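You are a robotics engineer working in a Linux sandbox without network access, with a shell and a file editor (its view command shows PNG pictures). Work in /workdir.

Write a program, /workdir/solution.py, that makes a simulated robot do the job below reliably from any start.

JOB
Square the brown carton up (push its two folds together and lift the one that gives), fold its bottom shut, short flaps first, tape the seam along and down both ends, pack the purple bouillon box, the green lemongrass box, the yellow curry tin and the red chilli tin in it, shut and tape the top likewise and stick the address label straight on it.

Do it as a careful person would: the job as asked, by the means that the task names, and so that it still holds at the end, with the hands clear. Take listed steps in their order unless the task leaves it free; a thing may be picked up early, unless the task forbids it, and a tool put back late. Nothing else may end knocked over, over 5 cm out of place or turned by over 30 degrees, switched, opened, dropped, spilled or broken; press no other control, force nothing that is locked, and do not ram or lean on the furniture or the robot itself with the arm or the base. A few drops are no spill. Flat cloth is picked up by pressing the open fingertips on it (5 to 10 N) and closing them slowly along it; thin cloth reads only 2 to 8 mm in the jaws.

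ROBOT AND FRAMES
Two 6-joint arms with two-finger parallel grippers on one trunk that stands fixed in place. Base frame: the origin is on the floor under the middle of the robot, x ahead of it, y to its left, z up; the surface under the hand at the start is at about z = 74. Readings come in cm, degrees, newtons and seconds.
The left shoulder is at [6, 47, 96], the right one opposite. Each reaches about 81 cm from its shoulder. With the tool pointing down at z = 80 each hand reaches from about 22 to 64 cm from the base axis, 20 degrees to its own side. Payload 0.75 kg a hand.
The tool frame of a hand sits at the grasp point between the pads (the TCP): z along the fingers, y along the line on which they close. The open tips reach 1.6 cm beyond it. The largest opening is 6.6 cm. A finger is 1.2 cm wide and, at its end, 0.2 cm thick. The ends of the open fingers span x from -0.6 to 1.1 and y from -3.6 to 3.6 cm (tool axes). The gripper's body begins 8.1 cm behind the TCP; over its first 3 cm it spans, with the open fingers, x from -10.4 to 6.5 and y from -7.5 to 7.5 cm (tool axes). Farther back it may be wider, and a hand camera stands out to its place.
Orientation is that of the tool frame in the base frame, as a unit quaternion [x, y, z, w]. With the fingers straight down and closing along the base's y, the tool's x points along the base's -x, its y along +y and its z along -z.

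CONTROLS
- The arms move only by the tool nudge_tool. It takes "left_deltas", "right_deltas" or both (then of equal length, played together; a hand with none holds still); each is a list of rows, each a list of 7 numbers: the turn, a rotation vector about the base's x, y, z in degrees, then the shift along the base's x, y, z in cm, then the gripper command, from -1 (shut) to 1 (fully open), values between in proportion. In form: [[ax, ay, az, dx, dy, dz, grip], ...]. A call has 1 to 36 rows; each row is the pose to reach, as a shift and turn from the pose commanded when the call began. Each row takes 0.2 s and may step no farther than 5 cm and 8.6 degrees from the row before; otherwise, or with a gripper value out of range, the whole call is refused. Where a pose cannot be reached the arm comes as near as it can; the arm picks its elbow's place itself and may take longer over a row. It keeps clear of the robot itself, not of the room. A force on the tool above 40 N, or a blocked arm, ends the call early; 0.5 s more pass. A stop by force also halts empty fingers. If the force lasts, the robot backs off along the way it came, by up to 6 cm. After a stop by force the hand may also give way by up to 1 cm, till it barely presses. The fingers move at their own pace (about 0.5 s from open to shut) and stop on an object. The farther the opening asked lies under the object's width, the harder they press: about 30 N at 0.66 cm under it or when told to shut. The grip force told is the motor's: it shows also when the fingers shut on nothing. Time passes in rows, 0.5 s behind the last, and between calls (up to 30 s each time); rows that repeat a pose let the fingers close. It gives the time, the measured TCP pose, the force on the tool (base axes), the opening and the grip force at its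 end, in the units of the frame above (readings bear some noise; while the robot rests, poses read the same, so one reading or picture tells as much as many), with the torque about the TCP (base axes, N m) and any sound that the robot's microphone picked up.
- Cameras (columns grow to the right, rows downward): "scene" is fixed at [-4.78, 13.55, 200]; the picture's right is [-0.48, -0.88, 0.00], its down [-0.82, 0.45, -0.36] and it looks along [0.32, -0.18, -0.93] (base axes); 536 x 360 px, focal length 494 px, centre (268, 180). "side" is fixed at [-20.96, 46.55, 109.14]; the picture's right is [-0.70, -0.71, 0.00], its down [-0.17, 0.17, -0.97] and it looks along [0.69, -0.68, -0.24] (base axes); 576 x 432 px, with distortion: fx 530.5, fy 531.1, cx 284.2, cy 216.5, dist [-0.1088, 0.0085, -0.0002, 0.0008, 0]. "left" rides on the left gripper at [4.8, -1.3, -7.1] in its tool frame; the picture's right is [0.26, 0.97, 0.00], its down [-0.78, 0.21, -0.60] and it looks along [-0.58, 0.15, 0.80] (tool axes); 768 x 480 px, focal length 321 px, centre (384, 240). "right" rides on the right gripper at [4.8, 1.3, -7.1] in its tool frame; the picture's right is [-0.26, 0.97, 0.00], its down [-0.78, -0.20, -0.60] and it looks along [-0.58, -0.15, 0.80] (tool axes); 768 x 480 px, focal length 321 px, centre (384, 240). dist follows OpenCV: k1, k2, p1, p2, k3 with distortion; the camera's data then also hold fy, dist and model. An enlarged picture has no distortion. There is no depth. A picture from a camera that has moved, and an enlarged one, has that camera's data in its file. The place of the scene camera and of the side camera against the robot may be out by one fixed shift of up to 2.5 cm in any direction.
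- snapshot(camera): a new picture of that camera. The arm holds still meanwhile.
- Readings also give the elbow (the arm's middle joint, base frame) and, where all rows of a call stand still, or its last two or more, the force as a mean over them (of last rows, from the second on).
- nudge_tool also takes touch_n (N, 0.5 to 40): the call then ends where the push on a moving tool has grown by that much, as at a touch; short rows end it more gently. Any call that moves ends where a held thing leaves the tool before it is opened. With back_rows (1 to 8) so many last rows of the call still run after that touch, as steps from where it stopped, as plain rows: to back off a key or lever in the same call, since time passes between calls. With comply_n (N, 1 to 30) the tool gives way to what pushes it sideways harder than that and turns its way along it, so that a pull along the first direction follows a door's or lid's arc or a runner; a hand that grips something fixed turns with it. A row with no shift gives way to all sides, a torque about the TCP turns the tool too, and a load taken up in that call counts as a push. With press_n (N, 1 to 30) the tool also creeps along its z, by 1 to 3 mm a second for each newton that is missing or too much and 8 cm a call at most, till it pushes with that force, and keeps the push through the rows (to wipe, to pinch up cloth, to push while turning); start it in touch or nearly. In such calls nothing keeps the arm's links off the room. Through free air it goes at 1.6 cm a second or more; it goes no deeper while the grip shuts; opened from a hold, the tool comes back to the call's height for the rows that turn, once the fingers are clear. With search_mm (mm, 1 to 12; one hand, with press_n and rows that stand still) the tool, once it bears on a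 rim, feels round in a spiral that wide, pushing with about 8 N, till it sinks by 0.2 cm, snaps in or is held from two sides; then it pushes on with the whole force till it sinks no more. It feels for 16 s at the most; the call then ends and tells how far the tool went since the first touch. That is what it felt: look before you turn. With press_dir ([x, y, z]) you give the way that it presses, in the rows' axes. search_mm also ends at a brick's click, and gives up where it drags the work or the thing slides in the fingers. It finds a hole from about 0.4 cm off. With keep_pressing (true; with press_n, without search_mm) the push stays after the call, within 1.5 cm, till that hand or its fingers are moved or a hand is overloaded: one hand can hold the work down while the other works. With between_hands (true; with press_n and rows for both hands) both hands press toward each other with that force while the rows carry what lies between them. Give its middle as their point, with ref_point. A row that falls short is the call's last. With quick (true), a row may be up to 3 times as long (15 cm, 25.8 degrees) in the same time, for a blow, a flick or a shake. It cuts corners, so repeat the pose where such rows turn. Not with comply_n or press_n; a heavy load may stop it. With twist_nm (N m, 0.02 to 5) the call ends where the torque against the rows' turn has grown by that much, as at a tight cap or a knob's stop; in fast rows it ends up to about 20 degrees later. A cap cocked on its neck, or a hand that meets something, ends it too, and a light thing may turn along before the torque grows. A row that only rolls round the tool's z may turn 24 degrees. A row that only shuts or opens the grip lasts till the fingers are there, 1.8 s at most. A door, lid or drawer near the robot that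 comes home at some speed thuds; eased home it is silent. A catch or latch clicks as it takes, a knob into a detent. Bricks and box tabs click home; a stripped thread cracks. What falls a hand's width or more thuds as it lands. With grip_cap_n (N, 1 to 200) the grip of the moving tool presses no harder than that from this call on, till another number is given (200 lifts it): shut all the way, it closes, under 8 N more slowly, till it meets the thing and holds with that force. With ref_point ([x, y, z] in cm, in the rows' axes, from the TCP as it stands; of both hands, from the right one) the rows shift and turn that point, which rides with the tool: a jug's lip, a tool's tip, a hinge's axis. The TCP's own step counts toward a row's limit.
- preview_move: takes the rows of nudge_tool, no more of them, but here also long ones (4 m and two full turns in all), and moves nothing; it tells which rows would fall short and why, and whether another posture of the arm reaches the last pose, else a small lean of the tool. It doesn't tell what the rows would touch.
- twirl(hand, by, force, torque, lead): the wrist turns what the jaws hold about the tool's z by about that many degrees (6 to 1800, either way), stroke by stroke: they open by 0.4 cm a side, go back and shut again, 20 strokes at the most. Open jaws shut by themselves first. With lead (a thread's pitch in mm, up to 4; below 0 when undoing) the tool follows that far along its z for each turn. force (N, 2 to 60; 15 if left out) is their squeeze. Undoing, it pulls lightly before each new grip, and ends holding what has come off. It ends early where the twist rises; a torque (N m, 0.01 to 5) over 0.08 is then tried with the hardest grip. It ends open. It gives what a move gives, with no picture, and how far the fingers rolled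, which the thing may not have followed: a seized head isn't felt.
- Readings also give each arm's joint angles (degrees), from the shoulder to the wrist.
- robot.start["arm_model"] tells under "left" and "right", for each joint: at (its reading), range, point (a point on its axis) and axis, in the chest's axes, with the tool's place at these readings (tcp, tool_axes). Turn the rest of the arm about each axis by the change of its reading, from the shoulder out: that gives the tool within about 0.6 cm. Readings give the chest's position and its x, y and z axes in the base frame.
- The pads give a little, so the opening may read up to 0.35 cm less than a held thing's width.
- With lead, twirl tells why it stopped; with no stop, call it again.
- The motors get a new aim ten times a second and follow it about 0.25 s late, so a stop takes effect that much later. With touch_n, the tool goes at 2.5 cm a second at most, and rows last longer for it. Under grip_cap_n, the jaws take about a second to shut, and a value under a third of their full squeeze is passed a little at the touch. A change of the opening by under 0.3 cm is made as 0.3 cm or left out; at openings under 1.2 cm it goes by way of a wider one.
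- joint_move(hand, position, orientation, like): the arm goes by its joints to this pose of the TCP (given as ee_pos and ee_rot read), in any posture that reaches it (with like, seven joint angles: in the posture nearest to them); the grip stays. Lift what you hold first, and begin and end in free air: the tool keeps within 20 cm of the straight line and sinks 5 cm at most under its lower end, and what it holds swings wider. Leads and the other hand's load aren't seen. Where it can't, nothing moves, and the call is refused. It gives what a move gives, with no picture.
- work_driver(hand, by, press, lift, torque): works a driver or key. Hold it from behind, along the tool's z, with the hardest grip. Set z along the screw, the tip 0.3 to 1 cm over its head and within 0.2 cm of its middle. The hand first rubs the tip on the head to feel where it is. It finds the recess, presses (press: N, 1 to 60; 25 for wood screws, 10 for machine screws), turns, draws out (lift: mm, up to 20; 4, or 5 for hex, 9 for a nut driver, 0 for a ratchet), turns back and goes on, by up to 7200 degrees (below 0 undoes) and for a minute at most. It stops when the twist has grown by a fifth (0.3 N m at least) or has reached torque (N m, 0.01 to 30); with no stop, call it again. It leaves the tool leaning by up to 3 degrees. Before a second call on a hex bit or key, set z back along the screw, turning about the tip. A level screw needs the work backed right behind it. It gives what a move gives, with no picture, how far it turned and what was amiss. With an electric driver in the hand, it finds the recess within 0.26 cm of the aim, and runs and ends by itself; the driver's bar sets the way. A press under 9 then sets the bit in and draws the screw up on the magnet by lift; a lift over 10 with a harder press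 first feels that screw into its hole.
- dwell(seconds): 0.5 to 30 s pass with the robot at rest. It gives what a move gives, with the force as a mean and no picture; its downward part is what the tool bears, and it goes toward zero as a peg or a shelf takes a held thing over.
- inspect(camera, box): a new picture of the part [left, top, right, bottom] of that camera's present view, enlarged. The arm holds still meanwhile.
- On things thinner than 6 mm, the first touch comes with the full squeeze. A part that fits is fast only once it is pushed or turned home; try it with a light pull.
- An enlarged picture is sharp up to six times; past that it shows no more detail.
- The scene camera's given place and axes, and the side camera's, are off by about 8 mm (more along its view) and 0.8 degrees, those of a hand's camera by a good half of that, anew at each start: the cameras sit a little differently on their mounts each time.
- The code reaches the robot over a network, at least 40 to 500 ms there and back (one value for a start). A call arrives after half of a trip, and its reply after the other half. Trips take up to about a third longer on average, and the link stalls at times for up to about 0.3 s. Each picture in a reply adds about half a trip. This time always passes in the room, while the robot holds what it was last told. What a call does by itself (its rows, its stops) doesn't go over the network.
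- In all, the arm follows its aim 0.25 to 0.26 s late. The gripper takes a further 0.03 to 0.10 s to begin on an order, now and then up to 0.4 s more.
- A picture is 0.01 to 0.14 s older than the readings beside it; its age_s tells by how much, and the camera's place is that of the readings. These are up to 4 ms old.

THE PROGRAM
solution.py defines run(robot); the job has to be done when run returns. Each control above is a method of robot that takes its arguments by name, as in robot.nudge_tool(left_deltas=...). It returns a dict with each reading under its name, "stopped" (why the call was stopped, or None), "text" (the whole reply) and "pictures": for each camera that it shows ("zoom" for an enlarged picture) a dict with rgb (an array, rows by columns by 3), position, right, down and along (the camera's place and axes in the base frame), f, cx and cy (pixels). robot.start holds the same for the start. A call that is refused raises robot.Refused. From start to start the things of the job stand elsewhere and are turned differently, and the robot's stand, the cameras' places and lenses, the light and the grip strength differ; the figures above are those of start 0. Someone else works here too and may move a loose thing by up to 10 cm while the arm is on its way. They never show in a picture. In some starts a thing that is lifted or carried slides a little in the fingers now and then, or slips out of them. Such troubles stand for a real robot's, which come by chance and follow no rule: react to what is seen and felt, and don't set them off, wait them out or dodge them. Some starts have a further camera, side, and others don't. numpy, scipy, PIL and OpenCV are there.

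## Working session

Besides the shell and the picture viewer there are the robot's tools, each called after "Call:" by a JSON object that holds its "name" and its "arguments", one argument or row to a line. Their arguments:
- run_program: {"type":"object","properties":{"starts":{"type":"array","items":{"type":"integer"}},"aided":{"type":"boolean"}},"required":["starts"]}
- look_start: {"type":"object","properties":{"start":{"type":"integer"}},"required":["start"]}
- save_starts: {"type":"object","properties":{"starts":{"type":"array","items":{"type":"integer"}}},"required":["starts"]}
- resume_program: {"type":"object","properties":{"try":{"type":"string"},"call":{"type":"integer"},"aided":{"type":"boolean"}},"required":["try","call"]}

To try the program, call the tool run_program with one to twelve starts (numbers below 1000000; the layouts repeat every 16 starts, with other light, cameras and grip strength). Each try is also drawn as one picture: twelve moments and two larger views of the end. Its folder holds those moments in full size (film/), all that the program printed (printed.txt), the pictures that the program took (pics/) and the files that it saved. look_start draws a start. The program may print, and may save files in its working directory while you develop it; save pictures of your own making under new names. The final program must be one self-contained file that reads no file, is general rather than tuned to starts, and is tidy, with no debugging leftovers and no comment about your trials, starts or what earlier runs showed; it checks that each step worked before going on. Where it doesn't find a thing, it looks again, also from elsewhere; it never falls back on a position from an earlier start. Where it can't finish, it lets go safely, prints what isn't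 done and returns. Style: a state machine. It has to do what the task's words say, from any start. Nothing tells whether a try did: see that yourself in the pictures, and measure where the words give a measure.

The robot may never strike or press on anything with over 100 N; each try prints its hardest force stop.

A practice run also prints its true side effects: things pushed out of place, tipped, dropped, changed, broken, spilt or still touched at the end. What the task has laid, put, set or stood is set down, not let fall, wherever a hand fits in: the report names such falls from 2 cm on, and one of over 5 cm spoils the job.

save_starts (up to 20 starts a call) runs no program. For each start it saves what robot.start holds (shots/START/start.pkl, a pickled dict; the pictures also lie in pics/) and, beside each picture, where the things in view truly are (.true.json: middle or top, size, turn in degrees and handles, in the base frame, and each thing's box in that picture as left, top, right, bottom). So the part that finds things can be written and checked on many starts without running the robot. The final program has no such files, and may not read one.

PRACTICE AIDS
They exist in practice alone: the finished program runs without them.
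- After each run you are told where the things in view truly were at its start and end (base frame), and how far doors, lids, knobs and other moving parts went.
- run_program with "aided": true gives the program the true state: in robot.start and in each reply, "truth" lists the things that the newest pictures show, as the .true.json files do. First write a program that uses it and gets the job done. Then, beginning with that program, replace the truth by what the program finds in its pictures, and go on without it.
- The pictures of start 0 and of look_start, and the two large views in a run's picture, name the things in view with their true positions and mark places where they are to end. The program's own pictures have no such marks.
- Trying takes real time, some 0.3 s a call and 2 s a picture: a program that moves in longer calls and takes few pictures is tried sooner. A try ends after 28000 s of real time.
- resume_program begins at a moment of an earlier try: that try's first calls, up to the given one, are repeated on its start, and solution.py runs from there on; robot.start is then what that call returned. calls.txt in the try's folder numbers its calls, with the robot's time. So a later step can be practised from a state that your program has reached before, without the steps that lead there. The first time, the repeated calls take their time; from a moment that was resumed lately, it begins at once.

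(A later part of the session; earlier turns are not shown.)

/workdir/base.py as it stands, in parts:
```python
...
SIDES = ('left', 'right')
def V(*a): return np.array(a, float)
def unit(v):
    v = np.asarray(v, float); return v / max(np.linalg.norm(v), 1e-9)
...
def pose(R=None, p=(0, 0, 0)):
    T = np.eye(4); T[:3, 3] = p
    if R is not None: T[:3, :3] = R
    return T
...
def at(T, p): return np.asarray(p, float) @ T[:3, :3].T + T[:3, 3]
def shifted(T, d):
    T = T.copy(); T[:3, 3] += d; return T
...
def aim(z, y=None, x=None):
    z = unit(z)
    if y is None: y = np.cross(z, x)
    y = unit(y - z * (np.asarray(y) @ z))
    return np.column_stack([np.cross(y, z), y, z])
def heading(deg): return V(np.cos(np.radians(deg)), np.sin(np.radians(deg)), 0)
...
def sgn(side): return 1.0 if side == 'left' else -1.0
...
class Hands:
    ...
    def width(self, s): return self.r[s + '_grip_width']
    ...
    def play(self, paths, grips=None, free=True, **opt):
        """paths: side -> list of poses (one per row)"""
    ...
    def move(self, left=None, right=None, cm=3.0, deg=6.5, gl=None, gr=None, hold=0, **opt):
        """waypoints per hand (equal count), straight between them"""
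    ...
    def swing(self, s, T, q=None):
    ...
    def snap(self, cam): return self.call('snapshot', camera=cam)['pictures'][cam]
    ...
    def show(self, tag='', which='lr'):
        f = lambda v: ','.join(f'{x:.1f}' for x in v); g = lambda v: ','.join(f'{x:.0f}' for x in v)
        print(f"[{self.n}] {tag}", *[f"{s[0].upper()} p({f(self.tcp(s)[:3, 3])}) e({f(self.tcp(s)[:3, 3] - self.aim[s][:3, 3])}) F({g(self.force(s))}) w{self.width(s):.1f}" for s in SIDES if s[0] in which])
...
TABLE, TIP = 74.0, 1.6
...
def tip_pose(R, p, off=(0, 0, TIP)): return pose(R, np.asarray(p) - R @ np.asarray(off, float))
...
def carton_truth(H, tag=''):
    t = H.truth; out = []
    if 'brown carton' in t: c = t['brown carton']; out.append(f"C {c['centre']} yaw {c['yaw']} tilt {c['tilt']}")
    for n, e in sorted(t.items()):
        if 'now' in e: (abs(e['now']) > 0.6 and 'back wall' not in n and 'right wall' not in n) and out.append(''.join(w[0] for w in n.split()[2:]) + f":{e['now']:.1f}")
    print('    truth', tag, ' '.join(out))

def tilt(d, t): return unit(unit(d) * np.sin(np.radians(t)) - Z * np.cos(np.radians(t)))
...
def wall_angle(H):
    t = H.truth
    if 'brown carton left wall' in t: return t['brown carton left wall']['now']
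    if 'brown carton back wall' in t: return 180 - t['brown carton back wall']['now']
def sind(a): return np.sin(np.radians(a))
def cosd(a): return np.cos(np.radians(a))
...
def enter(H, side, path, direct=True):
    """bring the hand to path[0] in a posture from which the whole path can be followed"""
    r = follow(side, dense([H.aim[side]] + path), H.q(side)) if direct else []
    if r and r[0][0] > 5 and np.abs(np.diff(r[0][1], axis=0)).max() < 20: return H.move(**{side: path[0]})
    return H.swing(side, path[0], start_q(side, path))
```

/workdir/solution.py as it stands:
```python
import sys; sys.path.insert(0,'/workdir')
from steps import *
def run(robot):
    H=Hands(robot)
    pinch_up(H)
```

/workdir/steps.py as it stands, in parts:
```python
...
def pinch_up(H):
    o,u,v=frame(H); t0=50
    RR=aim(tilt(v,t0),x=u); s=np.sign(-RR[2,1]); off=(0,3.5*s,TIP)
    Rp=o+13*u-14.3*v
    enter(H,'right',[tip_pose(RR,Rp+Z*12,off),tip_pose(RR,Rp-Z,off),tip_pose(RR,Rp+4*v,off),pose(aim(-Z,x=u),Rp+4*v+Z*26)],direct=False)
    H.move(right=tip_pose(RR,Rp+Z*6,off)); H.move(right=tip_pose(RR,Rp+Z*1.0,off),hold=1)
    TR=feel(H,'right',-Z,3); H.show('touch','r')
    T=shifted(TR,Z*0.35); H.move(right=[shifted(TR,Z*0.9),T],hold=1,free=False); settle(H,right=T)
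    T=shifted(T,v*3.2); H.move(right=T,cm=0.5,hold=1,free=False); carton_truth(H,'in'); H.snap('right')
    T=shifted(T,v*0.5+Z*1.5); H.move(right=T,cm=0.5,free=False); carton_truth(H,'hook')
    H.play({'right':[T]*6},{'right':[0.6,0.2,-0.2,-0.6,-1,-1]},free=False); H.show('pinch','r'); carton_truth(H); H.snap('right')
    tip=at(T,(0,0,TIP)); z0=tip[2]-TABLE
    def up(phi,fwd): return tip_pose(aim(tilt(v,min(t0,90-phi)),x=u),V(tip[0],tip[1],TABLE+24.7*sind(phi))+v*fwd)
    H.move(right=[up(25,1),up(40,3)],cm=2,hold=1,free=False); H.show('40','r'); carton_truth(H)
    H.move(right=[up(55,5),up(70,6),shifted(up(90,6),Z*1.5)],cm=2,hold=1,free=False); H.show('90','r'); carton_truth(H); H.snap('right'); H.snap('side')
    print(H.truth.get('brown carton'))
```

```bash
cd /workdir; for r in 009_start4 012_start3; do cat runs/$r/solution.py | tail -32; cut -c1-220 runs/$r/printed.txt | tail -25; done
```

```text
import sys; sys.path.insert(0,'/workdir')
from base import *
def run(robot):
    H=Hands(robot)
    H.move(gl=-1,gr=-1,hold=2)
    for hl,hr in ((0.1,0.55),(0.1,0.25),(0.25,0.8)):
        c=H.truth['brown carton']; u=heading(c['yaw']); v=np.cross(Z,u); o=V(*c['centre'][:2],TABLE)
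        RL=aim(tilt(u,30),x=-v); RR=aim(tilt(-u,30),x=-v)
        Lp=o-12.3*u; Rp=o+27.3*u
        H.move(left=[tip_pose(RL,Lp+Z*10),tip_pose(RL,Lp+Z*2)],right=[tip_pose(RR,Rp+Z*10),tip_pose(RR,Rp+Z*2)],hold=2); H.show()
        for s,h in (('left',hl),('right',hr)):
            r=H.move(**{s:shifted(H.cmd[s],-Z*4)},cm=0.3,touch_n=5); H.show('touch')
            z0=H.tcp(s)[2,3]
            for k in range(3):
                H.move(**{s:shifted(H.cmd[s],Z*(z0+h-H.tcp(s)[2,3]))},hold=1); 
                if abs(z0+h-H.tcp(s)[2,3])<0.05: break
            H.show('lift')
        H.move(left=shifted(H.cmd['left'],u*1.2),right=shifted(H.cmd['right'],-u*1.2),cm=0.5,hold=1); H.show()
        for f in (10,20,30):
            r=H.move(left=H.cmd['left'],right=H.cmd['right'],hold=10,press_n=f,between_hands=True,ref_point=list((H.tcp('left')[:3,3]-H.tcp('right')[:3,3])/2)); H.show(f); carton_truth(H)
            if f==10: print([l for l in r['text'].split('\n') if not l.startswith(('left_','right_','chest'))])
        zoom_at(H,'side',o+8*u+Z*5,60)
        for s in SIDES: H.cmd[s]=H.tcp(s)
        H.move(left=[shifted(H.cmd['left'],-u*1.2),shifted(H.cmd['left'],-u*1.2+Z*5)],right=[shifted(H.cmd['right'],u*1.5),shifted(H.cmd['right'],u*1.5+Z*5)],cm=1)
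        H.snap('scene'); carton_truth(H)
['time_s: 43.8', "left joints allow a turn about the tool's z of: [200.0, -140.0]", "right joints allow a turn about the tool's z of: [200.0, -140.0]"]
[29] 20 L p(37.4,-6.0,75.6) e(2.5,-10.3,0.2) F(-7,12,3) w0.0 R p(39.9,-21.3,77.3) e(-2.6,10.7,-0.7) F(-6,-3,3) w0.0
    truth  C [40.3, -17.3, 74.3] yaw -76.0 tilt 0 bbf:0 btf:0 bw:178 fbf:0 ftf:0 lbf:0 ltf:0 lw:2
[30] 30 L p(40.0,-11.6,75.4) e(5.1,-15.9,0.0) F(-13,25,4) w0.0 R p(40.1,-16.5,76.8) e(-2.5,15.5,-1.2) F(-4,-12,3) w0.0
    truth  C [42.9, -22.8, 74.2] yaw -75.0 tilt 0 bbf:0 btf:0 bw:178 fbf:0 ftf:0 lbf:0 ltf:0 lw:2
    truth  C [42.9, -22.8, 74.2] yaw -75.0 tilt 0 bbf:0 btf:0 bw:178 fbf:0 ftf:0 lbf:0 ltf:0 lw:2
[34]  L p(38.3,-11.6,78.4) e(-1.2,-1.4,1.1) F(2,-4,3) w0.0 R p(49.3,-47.6,79.3) e(-0.8,2.4,1.9) F(-9,-0,29) w0.0
  ! 35 stopped in row 4 (left hand): the force on the tool changed by as much as was asked; the commanded pose now lies on the row's line, as far along as the tool got []
[35] touch L p(38.1,-11.3,77.5) e(0.0,0.0,0.0) F(-1,2,-0) w0.0 R p(49.3,-47.6,79.4) e(-0.8,2.3,2.0) F(-0,-1,3) w0.0
[38] lift L p(37.9,-11.0,77.4) e(-0.2,0.3,-1.2) F(6,-8,-6) w0.0 R p(49.3,-47.6,79.4) e(-0.8,2.3,2.0) F(-0,0,1) w0.0
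  ! 39 stopped in row 3 (right hand): the force on the tool changed by as much as was asked; the commanded pose now lies on the row's line, as far along as the tool got []
[39] touch L p(37.9,-11.0,77.4) e(-0.2,0.3,-1.1) F(-3,4,0) w0.0 R p(49.4,-47.6,79.4) e(0.0,0.0,0.0) F(1,-1,1) w0.0
[42] lift L p(37.9,-11.0,77.4) e(-0.2,0.3,-1.1) F(-2,2,0) w0.0 R p(49.0,-47.5,80.2) e(-0.4,0.1,-0.9) F(2,-1,-5) w0.0
[43]  L p(38.4,-12.0,77.8) e(-0.1,0.5,-0.7) F(-8,15,3) w0.0 R p(48.9,-46.6,80.5) e(-0.1,-0.1,-0.5) F(10,-2,-3) w0.0
  ! 44 None ['left hand out of reach, approached as far as the arm can: row 6 (row 6: joint 2 at its end (1 is at the shoulder); short by 0.0 cm and 0.0 degrees)']
[44] 10 L p(39.0,-14.1,78.0) e(0.0,0.0,0.0) F(3,-4,1) w0.0 R p(48.2,-44.2,80.4) e(0.0,0.0,0.0) F(9,-2,-4) w0.0
    truth  C [42.9, -22.8, 74.2] yaw -75.0 tilt 0 bbf:0 btf:0 bw:178 fbf:0 ftf:0 lbf:0 ltf:0 lw:2
['time_s: 66.8', 'left hand out of reach, approached as far as the arm can: row 6 (row 6: joint 2 at its end (1 is at the shoulder); short by 0.0 cm and 0.0 degrees)', "left joints allow a turn about the tool's z of: [24
  ! 45 None ['left hand out of reach, approached as far as the arm can: row 1 (row 1: joint 2 at its end (1 is at the shoulder); short by 0.0 cm and 0.0 degrees)']
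[45] 20 L p(39.0,-14.1,78.0) e(0.0,0.0,0.0) F(4,-6,1) w0.0 R p(48.0,-43.7,80.4) e(0.0,0.0,0.0) F(10,-1,-4) w0.0
    truth  C [42.9, -22.8, 74.2] yaw -75.0 tilt 0 bbf:0 btf:0 bw:178 fbf:0 ftf:0 lbf:0 ltf:0 lw:2
  ! 46 None ['left hand out of reach, approached as far as the arm can: row 1 (row 1: joint 2 at its end (1 is at the shoulder); short by 0.0 cm and 0.0 degrees)']
[46] 30 L p(38.9,-14.1,77.9) e(0.0,0.0,0.0) F(0,-0,1) w0.0 R p(47.8,-43.1,80.3) e(0.0,0.0,0.0) F(9,-2,-3) w0.0
    truth  C [42.9, -22.8, 74.2] yaw -75.0 tilt 0 bbf:0 btf:0 bw:178 fbf:0 ftf:0 lbf:0 ltf:0 lw:2
    truth  C [42.9, -22.8, 74.2] yaw -75.0 tilt 0 bbf:0 btf:0 bw:178 fbf:0 ftf:0 lbf:0 ltf:0 lw:2
import sys; sys.path.insert(0,'/workdir')
from base import *
def run(robot):
    H=Hands(robot)
    H.move(gl=-1,gr=-1,hold=2)
    for tl,tr,hr in ((32,10,0.2),(32,25,0.6)):
        c=H.truth['brown carton']; u=heading(c['yaw']); v=np.cross(Z,u); o=V(*c['centre'][:2],TABLE)
        RL=aim(tilt(u,tl),x=-v); RR=aim(tilt(-u,tr),x=-v)
        Lp=o-12.0*u; Rp=o+27.0*u
        H.move(left=[tip_pose(RL,Lp+Z*6),tip_pose(RL,Lp+Z*0.3)],right=[tip_pose(RR,Rp+Z*6),tip_pose(RR,Rp+Z*0.3)],hold=2)
        TL=feel(H,'left',-Z,3); TR=feel(H,'right',-Z,3); H.show('touch')
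        H.move(left=shifted(TL,u*1.5-Z*0.3),right=shifted(TR,-u*1.5+Z*hr),cm=0.5,hold=1); H.show()
        for f in (20,30):
            r=H.move(left=H.cmd['left'],right=H.cmd['right'],hold=15,press_n=f,between_hands=True,ref_point=list((H.tcp('left')[:3,3]-H.tcp('right')[:3,3])/2)); H.show(f); carton_truth(H)
        if H.truth['brown carton left wall']['now']<4:
            r=H.move(left=H.cmd['left'],right=shifted(H.cmd['right'],Z*2),cm=0.15,press_n=f,between_hands=True,ref_point=list((H.tcp('left')[:3,3]-H.tcp('right')[:3,3])/2)); H.show('lift'); carton_truth(H)
        zoom_at(H,'scene',o+8*u+Z*5,60)
        if H.truth['brown carton left wall']['now']>4: break
        H.move(left=[shifted(H.cmd['left'],-u*1.2),shifted(H.cmd['left'],-u*1.2+Z*5)],right=[shifted(H.cmd['right'],u*1.5),shifted(H.cmd['right'],u*1.5+Z*5)],cm=1)
        H.snap('scene'); carton_truth(H)
[7] touch L p(36.8,5.9,76.5) e(0.0,-0.3,1.2) F(-2,1,11) w0.0 R p(38.0,-33.8,75.6) e(-0.2,0.0,1.3) F(-8,-5,30) w0.0
[8]  L p(36.5,4.9,76.3) e(-0.3,0.5,0.1) F(-4,4,3) w0.0 R p(37.5,-32.7,75.7) e(-0.5,-0.3,-0.1) F(2,-0,-5) w0.0
[9] 20 L p(37.8,-2.5,76.0) e(0.9,-7.0,-0.2) F(-5,9,4) w0.0 R p(37.5,-25.5,76.2) e(-0.4,6.9,0.4) F(-5,-7,3) w0.0
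    truth  C [37.4, 1.0, 74.3] yaw -89.0 tilt 1 bbf:0 btf:0 bw:178 fbf:0 ftf:0 lbf:0 ltf:0 lw:2 rw:2
[10] 30 L p(38.1,-10.4,75.7) e(1.3,-14.9,-0.5) F(-7,16,4) w0.0 R p(37.6,-17.8,76.0) e(-0.3,14.6,0.2) F(-6,-11,-0) w0.0
    truth  C [38.8, 8.8, 74.6] yaw -92.0 tilt 2 bbf:0 btf:0 bw:178 fbf:0 ftf:0 lbf:0 ltf:-0 lw:2 rw:2
[11] lift L p(40.9,-10.7,75.7) e(4.1,-15.2,-0.5) F(-1,16,0) w0.0 R p(39.5,-18.6,76.1) e(1.5,13.8,-1.7) F(3,-18,-7) w0.0
    truth  C [39.6, 8.3, 74.6] yaw -88.0 tilt 2 bbf:0 btf:0 bw:178 fbf:-0 ftf:0 lbf:0 ltf:-0 lw:2 rw:2
    truth  C [40.3, 8.4, 74.2] yaw -92.0 tilt 0 bbf:0 btf:0 bw:178 fbf:0 ftf:0 lbf:0 ltf:-0 lw:2 rw:2
  ! 15 stopped in row 10 (right hand): the force on the tool passed its limit at 40 N (the readings are from after the stop); the commanded pose is now the measured one []
[26] touch L p(41.3,3.0,75.9) e(0.2,-0.2,1.6) F(-3,3,2) w0.0 R p(38.4,-0.9,77.0) e(0.1,0.1,1.2) F(-2,-4,10) w0.0
Traceback (most recent call last):
  File "solution.py", line 12, in run
    H.move(left=shifted(TL,u*1.5-Z*0.3),right=shifted(TR,-u*1.5+Z*hr),cm=0.5,hold=1); H.show()
                ~~~~~~~^^^^^^^^^^^^^^^^
  File "/workdir/base.py", line 19, in shifted
    T = T.copy(); T[:3, 3] += d; return T
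        ^^^^^^
AttributeError: 'NoneType' object has no attribute 'copy'
```

```bash
cd /workdir; python3 - <<'E'
s=open('steps.py').read()
s=s[:s.index("    T=shifted(T,v*0.5+Z*1.5)")]+'''    tip=at(T,off); far=V(tip[0],tip[1],TABLE)+v*24.7; z0=tip[2]-TABLE-0.35
    def up(phi,more,w=6.6,deep=0):
        d=v*cosd(phi)-Z*sind(phi)
        return tip_pose(aim(tilt(v,min(t0,88-phi)),x=u),far-d*(24.7-deep)+v*more+Z*(z0+0.35),(0,(w/2+0.2)*s,TIP))
    H.move(right=[up(3,0.4),up(10,0.7),up(20,1.0)],cm=0.8,hold=1,free=False); carton_truth(H,'20')
    H.move(right=[up(30,1.3),up(40,1.6),up(50,1.9)],cm=1.0,hold=1,free=False); carton_truth(H,'50'); H.snap('right')
    ws=np.linspace(6.6,0,13)[1:]
    H.play({'right':[up(50,1.9,w,0.5) for w in ws]+[up(50,1.9,0,0.5)]*3},{'right':list(ws/3.3-1)},free=False); H.show('pinch','r'); carton_truth(H); H.snap('right')
    assert H.width('right')>0.05
    H.move(right=[up(60,-3,0),up(75,-8,0),up(88,-14,0)],cm=2,hold=1,free=False); H.show('90','r'); carton_truth(H); H.snap('right'); H.snap('side')
    print(H.truth.get('brown carton'))
'''
open('steps.py','w').write(s)
E
python3 dry.py 8
```

```text
  DRY call 5 right margin -555 [  64.   28.  135. -117.   41.   71.] [ 33.41 -18.13  78.05]
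  DRY call 6 right margin -555 [  64.   29.  135. -117.   41.   71.] [ 33.41 -18.13  77.7 ]
  DRY call 7 right margin -555 [  64.   30.  135. -118.   41.   72.] [ 33.41 -18.13  77.35]
  DRY call 8 right margin -555 [  64.   30.  135. -119.   42.   73.] [ 33.41 -18.13  77.  ]
  DRY call 9 right margin -555 [  64.   28.  135. -117.   41.   71.] [ 33.46 -18.04  78.11]
  DRY call 10 right margin -555 [  59.   30.  130. -119.   38.   67.] [ 36.63 -17.34  78.11]
```

Call:
{"name": "run_program", "arguments": {
  "starts": [8],
  "aided": true
}}

```text
start 8: the program ran to its end; ended at 27 s after 18 calls; force stops 0; side effects: kit carton back bottom is still touched; picture: runs/042_start8/film.png
truly, at the start (base frame, cm): brown carton middle [43.1, -2.4, 74.2], turned -76.0 degrees; purple bouillon box middle [36.5, 14.4, 75.6], turned 177.0 degrees; brown carton inside top [38.8, -3.4, 81.8], turned -76.0 degrees; green lemongrass box middle [39.8, 23.9, 75.7], turned 159.0 degrees; yellow curry tin middle [52.4, 16.5, 75.9], turned -108.0 degrees; red chilli tin middle [52.5, 27.1, 75.8], turned 156.0 degrees; address label middle [62.8, 21.5, 81.5], turned -105.0 degrees; brown carton left bottom flap middle [34.1, -1.0, 74.8], turned to 0.0 degrees (shut 90.0, open 0.0); brown carton front bottom flap middle [34.5, -4.5, 74.2], turned to 0.0 degrees (shut 90.0, open 0.0); brown carton left wall middle [42.3, 1.0, 74.8], turned to 2.0 degrees (shut 90.0, open 0.0); brown carton back bottom flap middle [38.0, -19.0, 75.1], turned to 0.0 degrees (shut 90.0, open 0.0); brown carton back wall middle [46.6, -17.0, 75.1], turned to 178.0 degrees (shut 90.0, open 0.0); brown carton right bottom flap middle [39.2, -22.4, 74.4], turned to -0.0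 degrees (shut 90.0, open 0.0); brown carton left top flap middle [50.6, 3.0, 74.8], turned to 0.0 degrees (shut 90.0, open 0.0); brown carton front top flap middle [51.8, -0.3, 74.2], turned to 0.0 degrees (shut 90.0, open 0.0); brown carton right wall middle [47.5, -20.4, 74.4], turned to 2.0 degrees (shut 90.0, open 0.0)
truly, at the end (base frame, cm): brown carton middle [40.7, -3.1, 87.5], turned -75.0 degrees; purple bouillon box middle [36.5, 14.4, 75.6], turned 177.0 degrees; brown carton inside top [48.0, -1.2, 92.1], turned -75.0 degrees; green lemongrass box middle [39.8, 23.9, 75.7], turned 159.0 degrees; yellow curry tin middle [52.4, 16.5, 75.9], turned -108.0 degrees; red chilli tin middle [52.5, 27.1, 75.8], turned 156.0 degrees; address label middle [62.8, 21.5, 81.5], turned -105.0 degrees; brown carton back bottom flap middle [45.8, -17.3, 96.2], turned to -0.2 degrees (shut 90.0, open 0.0); brown carton right bottom flap middle [45.9, -21.0, 95.8], turned to -0.1 degrees (shut 90.0, open 0.0); brown carton back wall middle [45.9, -17.2, 87.4], turned to 176.6 degrees (shut 90.0, open 0.0); brown carton front bottom flap middle [40.6, -3.3, 96.4], turned to 0.0 degrees (shut 90.0, open 0.0); brown carton right wall middle [46.0, -20.9, 87.3], turned to 3.4 degrees (shut 90.0, open 0.0); brown carton left bottom flap middle [40.4, 0.4, 96.0], turned to 0.0 degrees (shut 90.0, open 0.0); brown carton left wall middle [40.6, 0.5, 87.5], turned to 3.4 degrees (shut 90.0, open 0.0); brown carton back top flap middle [46.0, -17.1, 78.5], turned to 0.0 degrees (shut 90.0, open 0.0); brown carton right top flap middle [46.2, -20.7, 78.8], turned to -0.0 degrees (shut 90.0, open 0.0)
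truly, parts that move: brown carton left bottom flap turns from 90 (shut) to 0 (open) degrees: 0 at the start, 0 to 0 on the way, 0 at the end; brown carton front bottom flap turns from 90 (shut) to 0 (open) degrees: 0 at the start, 0 to 0 on the way, 0 at the end; brown carton left wall turns from 90 (shut) to 0 (open) degrees: 2 at the start, 2 to 3.4 on the way, 3.4 at the end; brown carton back bottom flap turns from 90 (shut) to 0 (open) degrees: 0 at the start, -2.1 to 0 on the way, -0.2 at the end; brown carton back wall turns from 90 (shut) to 0 (open) degrees: 178 at the start, 176.6 to 178 on the way, 176.6 at the end; brown carton right bottom flap turns from 90 (shut) to 0 (open) degrees: -0 at the start, -0.1 to -0 on the way, -0.1 at the end; brown carton left top flap turns from 90 (shut) to 0 (open) degrees: 0 at the start, 0 to 0 on the way, 0 at the end; brown carton front top flap turns from 90 (shut) to 0 (open) degrees: 0 at the start, 0 to 0.4 on the way, 0.4 at the end
[5] touch R p(33.3,-18.2,78.0) e(-0.1,0.0,0.0) F(-7,-7,14) w6.5
    truth in C [43.3, -2.2, 74.4] yaw -76.0 tilt 1 lw:2.0
    truth 20 C [44.7, -1.7, 78.3] yaw -75.0 tilt 19 lw:2.0
    truth 50 C [48.8, -0.6, 83.8] yaw -74.0 tilt 50 lw:2.0
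[14] pinch R p(45.2,-15.5,94.1) e(-0.1,-0.3,-0.5) F(5,4,-0) w0.2
    truth  C [48.5, -0.7, 83.7] yaw -73.0 tilt 49 bbf:-2.1 lw:2.0
[16] 90 R p(45.1,-15.5,100.5) e(-0.0,-0.2,-0.5) F(-8,-6,-4) w0.2
    truth  C [40.7, -3.1, 87.5] yaw -75.0 tilt 89 lw:3.4
{'name': 'brown carton', 'centre': [40.7, -3.1, 87.5], 'size': [22.0, 10.1, 0.4], 'yaw': -75.0, 'tilt': 89, 'foot_top_z': [82.3, 92.6]}
```

```bash
cd /workdir
cat layout.py | head -40; python3 -c "
import cv2; print(cv2.imread('tmp/top.png').shape)"
```

```text
import json,glob,numpy as np,cv2
def things(s):
    out={}
    for f in glob.glob(f'shots/{s}/pics/*.true.json'):
        for t in json.load(open(f))['things']: out[t['name']]=t
    return out
if __name__=='__main__':
    W=400;k=3.0
    tiles=[]
    for s in range(16):
        T=things(s); im=np.full((210,W,3),255,np.uint8)
        P=lambda p:(int((45-p[1])*k),int((80-p[0])*k))
        def rect(c,sz,yaw,col):
            u=np.array([np.cos(np.radians(yaw)),np.sin(np.radians(yaw))]);v=np.array([-u[1],u[0]])
            cv2.polylines(im,[np.array([P(np.array(c[:2])+a*u*sz[0]/2+b*v*sz[1]/2) for a,b in((1,1),(1,-1),(-1,-1),(-1,1))])],True,col,1,cv2.LINE_AA)
        for x in (20,40,60): cv2.line(im,P((x,50)),P((x,-90)),(225,225,225))
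        for y in (20,0,-20,-40,-60): cv2.line(im,P((0,y)),P((90,y)),(225,225,225))
        for n,t in T.items():
            if n=='brown carton':
                u=np.array([np.cos(np.radians(t['yaw'])),np.sin(np.radians(t['yaw']))]); rect(np.array(t['centre'][:2])+7.5*u,(37,25),t['yaw'],(30,90,150))
            elif 'size' in t and 'centre' in t:
                col={'pur':(150,0,150),'gre':(0,150,0),'yel':(0,190,220),'red':(0,0,220)}.get(n[:3],(60,60,60))
                if 'tin' in n: cv2.circle(im,P(t['centre']),int(t['size'][0]/2*k),col,1,cv2.LINE_AA)
                else: rect(t['centre'],t['size'],t['yaw'],col)
        cv2.putText(im,str(s),(3,15),0,0.5,(0,0,0)); im[-1]=0; im[:,-1]=0
        tiles.append(im)
        print(s,[n for n in T if 'carton' not in n and 'tin' not in n and 'box' not in n], T.get('red tape gun',{}).get('centre'),T.get('red tape gun',{}).get('yaw'))
    cv2.imwrite('tmp/m.png',np.vstack([np.hstack(tiles[i:i+4]) for i in range(0,16,4)]))
(928, 1564, 3)
```

View /workdir/tmp/top.png

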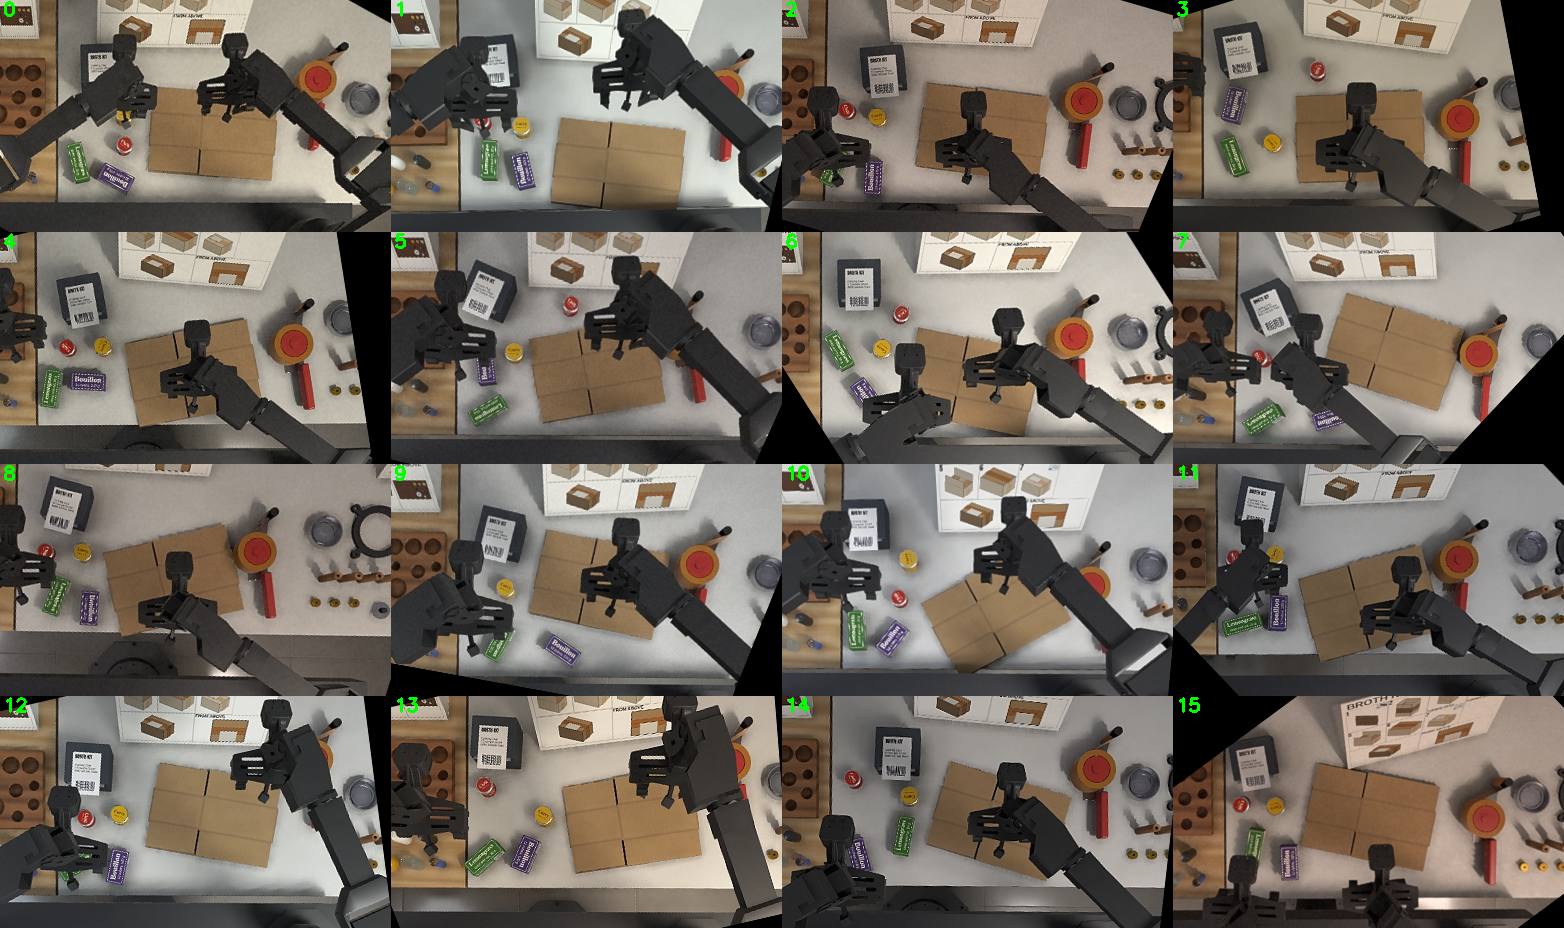

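```bash
cd /workdir; cat runs/042_start8/calls.txt | tail -5; cat >> steps.py <<'E'
def regrip(H,deep=2.8):
    T=H.aim['right']; c=H.truth['brown carton']
    T=shifted(T,-Z*(c['centre'][2]-12.55-TABLE)); H.move(right=T,cm=0.5,hold=1,free=False)
    H.move(gr=1.4/3.3-1,hold=1,free=False); carton_truth(H,'open')
    T=shifted(T,-Z*deep); H.move(right=T,cm=0.5,hold=1,free=False); carton_truth(H,'down')
    H.move(gr=-1,hold=2,free=False); H.show('regrip','r'); carton_truth(H); H.snap('right')
def open_up(H,peaks=(30,60,90,110,130)):
    T=H.aim['right']; s=np.sign(T[:3,1]@np.cross(Z,T[:3,0]))
    u=heading(-45); v=np.cross(Z,u); P=V(43,-11,103.5)
    R=pose(aim(-Z,x=u),P); D=P-9*u; D[2]=P[2]-6.6
    def left(th,off=0,r=11):
        w=-u*cosd(th)-v*sind(th); n=v*cosd(th)-u*sind(th)
        hd=np.degrees(np.arctan2(-n[1],-n[0])); hd=-60+0.45*(hd+60)
        return tip_pose(aim(tilt(heading(hd),65),x=Z),D+w*r+n*(0.4+off))
    H.move(right=[shifted(T,Z*6),R],hold=1); carton_truth(H,'carried')
    H.move(gl=-1); enter(H,'left',[shifted(left(0,8),Z*6),left(0,6)]+[left(t) for t in range(0,140,20)],direct=False)
    H.move(left=[left(0,6),left(0,1)],hold=1); H.snap('left'); H.snap('right')
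    last=0
    for th in peaks:
        H.move(left=[left(t) for t in np.linspace(last,th,5)[1:]],cm=1.0,hold=1,free=False); H.show(th); carton_truth(H); last=th
    H.snap('right'); H.snap('side')
    H.move(left=[left(t) for t in np.linspace(last,70,6)[1:]]+[left(70,4)],cm=1.0,hold=2,free=False); H.show('rest'); carton_truth(H); H.snap('right')
E
cat > solution.py <<'E'
import sys; sys.path.insert(0,'/workdir')
from steps import *
def run(robot):
    H=Hands(robot)
    regrip(H); open_up(H)
E
cat > tmp/d.py <<'E'
from steps import *
def run(robot):
    H=Hands(robot); H.swing('right',pose(aim(-Z,x=heading(-75)),(45,-15.5,100.5)))
    open_up(H)
E
python3 dry.py 8 tmp/d.py
```

```text
14 23.7 s nudge_tool
15 23.9 s snapshot
16 26.2 s nudge_tool
17 26.3 s snapshot
18 26.5 s snapshot
  check left fails (-96, array([  31.,    5.,  112., -103.,  -56., -106.]), array([  76.,   37.,   73.,  106.,  -34., -271.]))
  DRY call 9 left margin -25 [  71.   15.  109.   22.  -11. -200.] [25.41 -6.09 97.97]
  DRY call 10 left margin -80 [  76.   26.   92.   85.  -21. -255.] [ 27.74 -11.26  97.96]
  DRY call 11 left margin -92 [  76.   34.   79.  101.  -29. -267.] [ 30.68 -13.66  97.95]
  DRY call 12 left margin -99 [  75.   41.   65.  109.  -38. -274.] [ 34.36 -14.84  97.94]
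  DRY call 15 left margin -98 [  75.   11.  115.   45.  -16. -219.] [24.09 -3.98 98.65]
dry ok
```

```bash
cd /workdir; sed -i 's/tilt(heading(hd),65),x=Z/heading(hd),x=Z/' steps.py; python3 dry.py 8 tmp/d.py
```

```text
  check left fails (-47, array([  28.,   13.,  121.,  -72.,  -73., -137.]), array([  77.,   43.,   82.,   54.,  -49., -222.]))
  DRY call 9 left margin -9 [  72.   25.  117.    6.  -53. -184.] [25.34 -5.92 97.23]
  DRY call 10 left margin -27 [  77.   33.  100.   32.  -49. -202.] [ 27.64 -11.12  97.24]
  DRY call 11 left margin -40 [  78.   40.   87.   47.  -49. -215.] [ 30.49 -13.56  97.24]
  DRY call 12 left margin -53 [  77.   46.   74.   60.  -50. -228.] [ 34.23 -14.73  97.24]
  DRY call 15 left margin -50 [  75.   21.  122.   16.  -56. -189.] [24.02 -3.86 97.97]
dry ok
```

```bash
cd /workdir; sed -i 's/heading(hd),x=Z/heading(hd),x=-Z/' steps.py; python3 dry.py 8 tmp/d.py
```

```text
dry ok
```

Call:
{"name": "resume_program", "arguments": {
  "try": "042_start8",
  "call": 16,
  "aided": true
}}

```text
start 8: the program ran to its end; ended at 59 s after 20 calls; force stops 0; side effects: kit carton back bottom is still touched; picture: runs/043_start8/film.png
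truly, at the start (base frame, cm): brown carton middle [43.1, -2.4, 74.2], turned -76.0 degrees; purple bouillon box middle [36.5, 14.4, 75.6], turned 177.0 degrees; brown carton inside top [38.8, -3.4, 81.8], turned -76.0 degrees; green lemongrass box middle [39.8, 23.9, 75.7], turned 159.0 degrees; yellow curry tin middle [52.4, 16.5, 75.9], turned -108.0 degrees; red chilli tin middle [52.5, 27.1, 75.8], turned 156.0 degrees; address label middle [62.8, 21.5, 81.5], turned -105.0 degrees; brown carton left bottom flap middle [34.1, -1.0, 74.8], turned to 0.0 degrees (shut 90.0, open 0.0); brown carton front bottom flap middle [34.5, -4.5, 74.2], turned to 0.0 degrees (shut 90.0, open 0.0); brown carton left wall middle [42.3, 1.0, 74.8], turned to 2.0 degrees (shut 90.0, open 0.0); brown carton back bottom flap middle [38.0, -19.0, 75.1], turned to 0.0 degrees (shut 90.0, open 0.0); brown carton back wall middle [46.6, -17.0, 75.1], turned to 178.0 degrees (shut 90.0, open 0.0); brown carton right bottom flap middle [39.2, -22.4, 74.4], turned to -0.0 degrees (shut 90.0, open 0.0); brown carton left top flap middle [50.6, 3.0, 74.8], turned to 0.0 degrees (shut 90.0, open 0.0); brown carton front top flap middle [51.8, -0.3, 74.2], turned to 0.0 degrees (shut 90.0, open 0.0); brown carton right wall middle [47.5, -20.4, 74.4], turned to 2.0 degrees (shut 90.0, open 0.0)
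truly, at the end (base frame, cm): brown carton middle [31.9, -19.2, 92.4], turned -44.0 degrees; purple bouillon box middle [36.5, 14.4, 75.6], turned 177.0 degrees; brown carton inside top [37.0, -14.0, 97.4], turned -44.0 degrees; green lemongrass box middle [39.8, 23.9, 75.7], turned 159.0 degrees; yellow curry tin middle [52.4, 16.5, 75.9], turned -108.0 degrees; red chilli tin middle [52.5, 27.1, 75.8], turned 156.0 degrees; address label middle [62.8, 21.5, 81.5], turned -105.0 degrees; brown carton back bottom flap middle [44.9, -12.0, 102.3], turned to -2.5 degrees (shut 90.0, open 0.0); brown carton left wall middle [30.6, -7.6, 93.0], turned to 73.4 degrees (shut 90.0, open 0.0); brown carton left bottom flap middle [30.2, -8.1, 101.4], turned to 0.0 degrees (shut 90.0, open 0.0); brown carton back wall middle [45.2, -11.6, 93.5], turned to 106.6 degrees (shut 90.0, open 0.0); brown carton right bottom flap middle [46.2, -23.8, 101.4], turned to -1.5 degrees (shut 90.0, open 0.0); brown carton left top flap middle [31.0, -7.1, 84.5], turned to -0.0 degrees (shut 90.0, open 0.0); brown carton front bottom flap middle [31.5, -19.7, 101.2], turned to 0.0 degrees (shut 90.0, open 0.0); brown carton right wall middle [46.6, -23.2, 92.9], turned to 73.4 degrees (shut 90.0, open 0.0); brown carton back top flap middle [45.7, -11.1, 84.6], turned to -0.0 degrees (shut 90.0, open 0.0)
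truly, parts that move: brown carton left bottom flap turns from 90 (shut) to 0 (open) degrees: 0 at the start, 0 to 0 on the way, 0 at the end; brown carton front bottom flap turns from 90 (shut) to 0 (open) degrees: 0 at the start, 0 to 0 on the way, 0 at the end; brown carton left wall turns from 90 (shut) to 0 (open) degrees: 2 at the start, 2 to 121.8 on the way, 73.4 at the end; brown carton back bottom flap turns from 90 (shut) to 0 (open) degrees: 0 at the start, -2.5 to 0.4 on the way, -2.5 at the end; brown carton back wall turns from 90 (shut) to 0 (open) degrees: 178 at the start, 58.2 to 178 on the way, 106.6 at the end; brown carton right bottom flap turns from 90 (shut) to 0 (open) degrees: -0 at the start, -2.3 to -0 on the way, -1.5 at the end; brown carton left top flap turns from 90 (shut) to 0 (open) degrees: 0 at the start, 0 to 0 on the way, -0 at the end; brown carton front top flap turns from 90 (shut) to 0 (open) degrees: 0 at the start, 0 to 0.4 on the way, 0.4 at the end
    truth open C [40.7, -2.9, 86.6] yaw -75.0 tilt 88 lw:3.4
    truth down C [39.9, -3.2, 86.7] yaw -74.0 tilt 85 lw:5.9 rbf:-2.3
[4] regrip R p(45.1,-15.4,96.8) e(-0.0,0.1,0.1) F(-5,-4,0) w0.2
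    truth  C [40.3, -3.1, 86.7] yaw -74.0 tilt 87 bbf:-1.7 lw:5.6 rbf:-2.3
    truth carried C [33.0, -2.5, 93.6] yaw -44.0 tilt 86 bbf:-1.8 lw:5.7 rbf:-2.3
[12] 30 L p(26.0,0.4,96.4) e(0.1,0.2,-0.5) F(-3,8,2) w0.0 R p(43.4,-11.0,103.7) e(0.4,0.0,0.2) F(-5,-7,-3) w0.3
    truth  C [30.8, -7.1, 93.5] yaw -40.0 tilt 90 lw:19.8 rbf:-1.5
[13] 60 L p(25.2,-5.5,96.3) e(-0.1,0.1,-0.6) F(-1,8,1) w0.0 R p(43.5,-11.1,103.6) e(0.5,-0.1,0.1) F(-2,-7,-3) w0.3
    truth  C [30.3, -15.2, 93.3] yaw -40.0 tilt 89 lw:50.9 rbf:-1.5
[14] 90 L p(27.3,-10.8,96.2) e(-0.3,0.0,-0.7) F(-2,10,3) w0.0 R p(43.6,-11.1,103.6) e(0.6,-0.1,0.1) F(-3,-5,-2) w0.3
    truth  C [34.0, -22.3, 93.0] yaw -40.0 tilt 88 lw:81.8 rbf:-1.5
[15] 110 L p(30.1,-13.4,96.0) e(-0.3,-0.0,-0.9) F(-3,11,3) w0.0 R p(43.6,-11.2,103.6) e(0.6,-0.2,0.1) F(-2,-6,-2) w0.3
    truth  C [38.3, -25.5, 92.8] yaw -41.0 tilt 87 bbf:-1.4 lw:102.6 rbf:-1.5
[16] 130 L p(33.2,-14.8,96.0) e(-0.7,-0.2,-0.9) F(-4,10,2) w0.0 R p(43.7,-11.2,103.6) e(0.7,-0.2,0.1) F(-2,-5,-3) w0.2
    truth  C [42.8, -27.0, 92.7] yaw -42.0 tilt 86 bbf:-1.8 lw:121.7 rbf:-1.5
[19] rest L p(24.0,-3.9,96.1) e(-0.1,-0.0,-0.8) F(2,-8,-5) w0.0 R p(43.4,-10.8,103.6) e(0.4,0.2,0.1) F(-3,-3,-2) w0.2
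    truth  C [32.0, -19.2, 92.4] yaw -44.0 tilt 86 bbf:-2.5 lw:73.4 rbf:-1.5
```

```bash
cd /workdir
cat >> steps.py <<'E'
def square_more(H):
    R=H.aim['right']; u=R[:3,0]; u=heading(-45); v=np.cross(Z,u); P=V(43,-11,103.5); D=P-9*u; D[2]=P[2]-6.6
    def left(th,off=0,r=11):
        w=-u*cosd(th)-v*sind(th); n=v*cosd(th)-u*sind(th)
        hd=np.degrees(np.arctan2(-n[1],-n[0])); hd=-60+0.45*(hd+60)
        return tip_pose(aim(heading(hd),x=-Z),D+w*r+n*(0.4+off))
    th=148
    for k in range(3):
        H.move(left=[left(t) for t in np.linspace(75,th,9)],cm=1.5,hold=1,free=False); carton_truth(H,th)
        H.move(left=[left(t) for t in np.linspace(th,85,6)[1:]]+[left(80,3)],cm=2,hold=2,free=False); carton_truth(H,'rest')
        e=90-wall_angle(H)
        if e<2: break
        th+=e*1.3
    H.snap('right')
    H.move(left=left(80,8)); T=pose(aim(-Z,x=u),(41.5,-8,96.8))
    H.move(right=[shifted(T,Z*5),T],cm=1.5,hold=1,free=False); carton_truth(H,'down')
    H.move(gr=0.2,hold=1,free=False); H.move(right=shifted(T,Z*7)); carton_truth(H,'free'); print(H.truth['brown carton'])
def box_frame(H):
    """centre of the tube on the table, u along the long walls (left to right wall), v front to back"""
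    t=H.truth; c=t['brown carton']; u=heading(c['yaw']); v=np.cross(Z,u); th=wall_angle(H) or 90
    return V(*c['centre'][:2],TABLE)+7.5*(u*cosd(th)*-1*-1+v*sind(th))*1.0,u,v
def fold_short(H,rim=17.6,peaks=(45,90,115,135)):
    o,u,v=box_frame(H); print('box',o,[ (n,t['pivot']) for n,t in H.truth.items() if 'bottom flap' in n])
    def tip(s,a,r=5.5,off=0.0):
        d=u*sgn(s); n=Z*sind(a)-d*cosd(a)
        return o-d*11+Z*rim+r*(Z*cosd(a)+d*sind(a))+n*(0.35+off)
    def hand(s,a,off=0.0):
        d=u*sgn(s); t=np.interp(a,(0,60,90,135),(55,45,32,18))
        z=unit(tilt(d,t)+(v*0.2 if s=='right' else v*0.0))
        return tip_pose(aim(z,x=-v),tip(s,a,off=off))
    for s in SIDES[::-1]: enter(H,s,[shifted(hand(s,0,3),Z*6),hand(s,0,3)]+[hand(s,a) for a in range(0,140,15)],direct=False)
    H.move(hand('left',0,2.5),hand('right',0,2.5),gl=-1,gr=-1,hold=2); H.snap('side')
    last=0
    for a in peaks:
        w=np.linspace(last,a,4); last=a
        H.move([hand('left',b) for b in w],[hand('right',b) for b in w],cm=0.8,hold=1,free=False); H.show(a); carton_truth(H)
    H.snap('side'); H.snap('scene')
    w=(120,100,80)
    H.move([hand('left',b) for b in w]+[shifted(hand('left',60),Z*5)],[hand('right',b) for b in w]+[shifted(hand('right',60),Z*5)],cm=1.5,hold=3,free=False); carton_truth(H,'rest')
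E
cat > solution.py <<'E'
import sys; sys.path.insert(0,'/workdir')
from steps import *
def run(robot):
    H=Hands(robot)
    square_more(H); fold_short(H)
E
cat > tmp/d.py <<'E'
from steps import *
def run(robot):
    H=Hands(robot); u=heading(-45); v=np.cross(Z,u)
    H.truth['brown carton'].update(centre=[*(V(41.5,-8,86)+2*u-15*v)],yaw=-45); H.truth['brown carton left wall']['now']=90
    import steps; steps.wall_angle=lambda H:90
    fold_short(H)
E
python3 dry.py 8 tmp/d.py; tail -3 runs/043_start8/calls.txt
```

```text
dry ok
34 53.9 s snapshot
35 58.8 s nudge_tool
36 59.0 s snapshot
```

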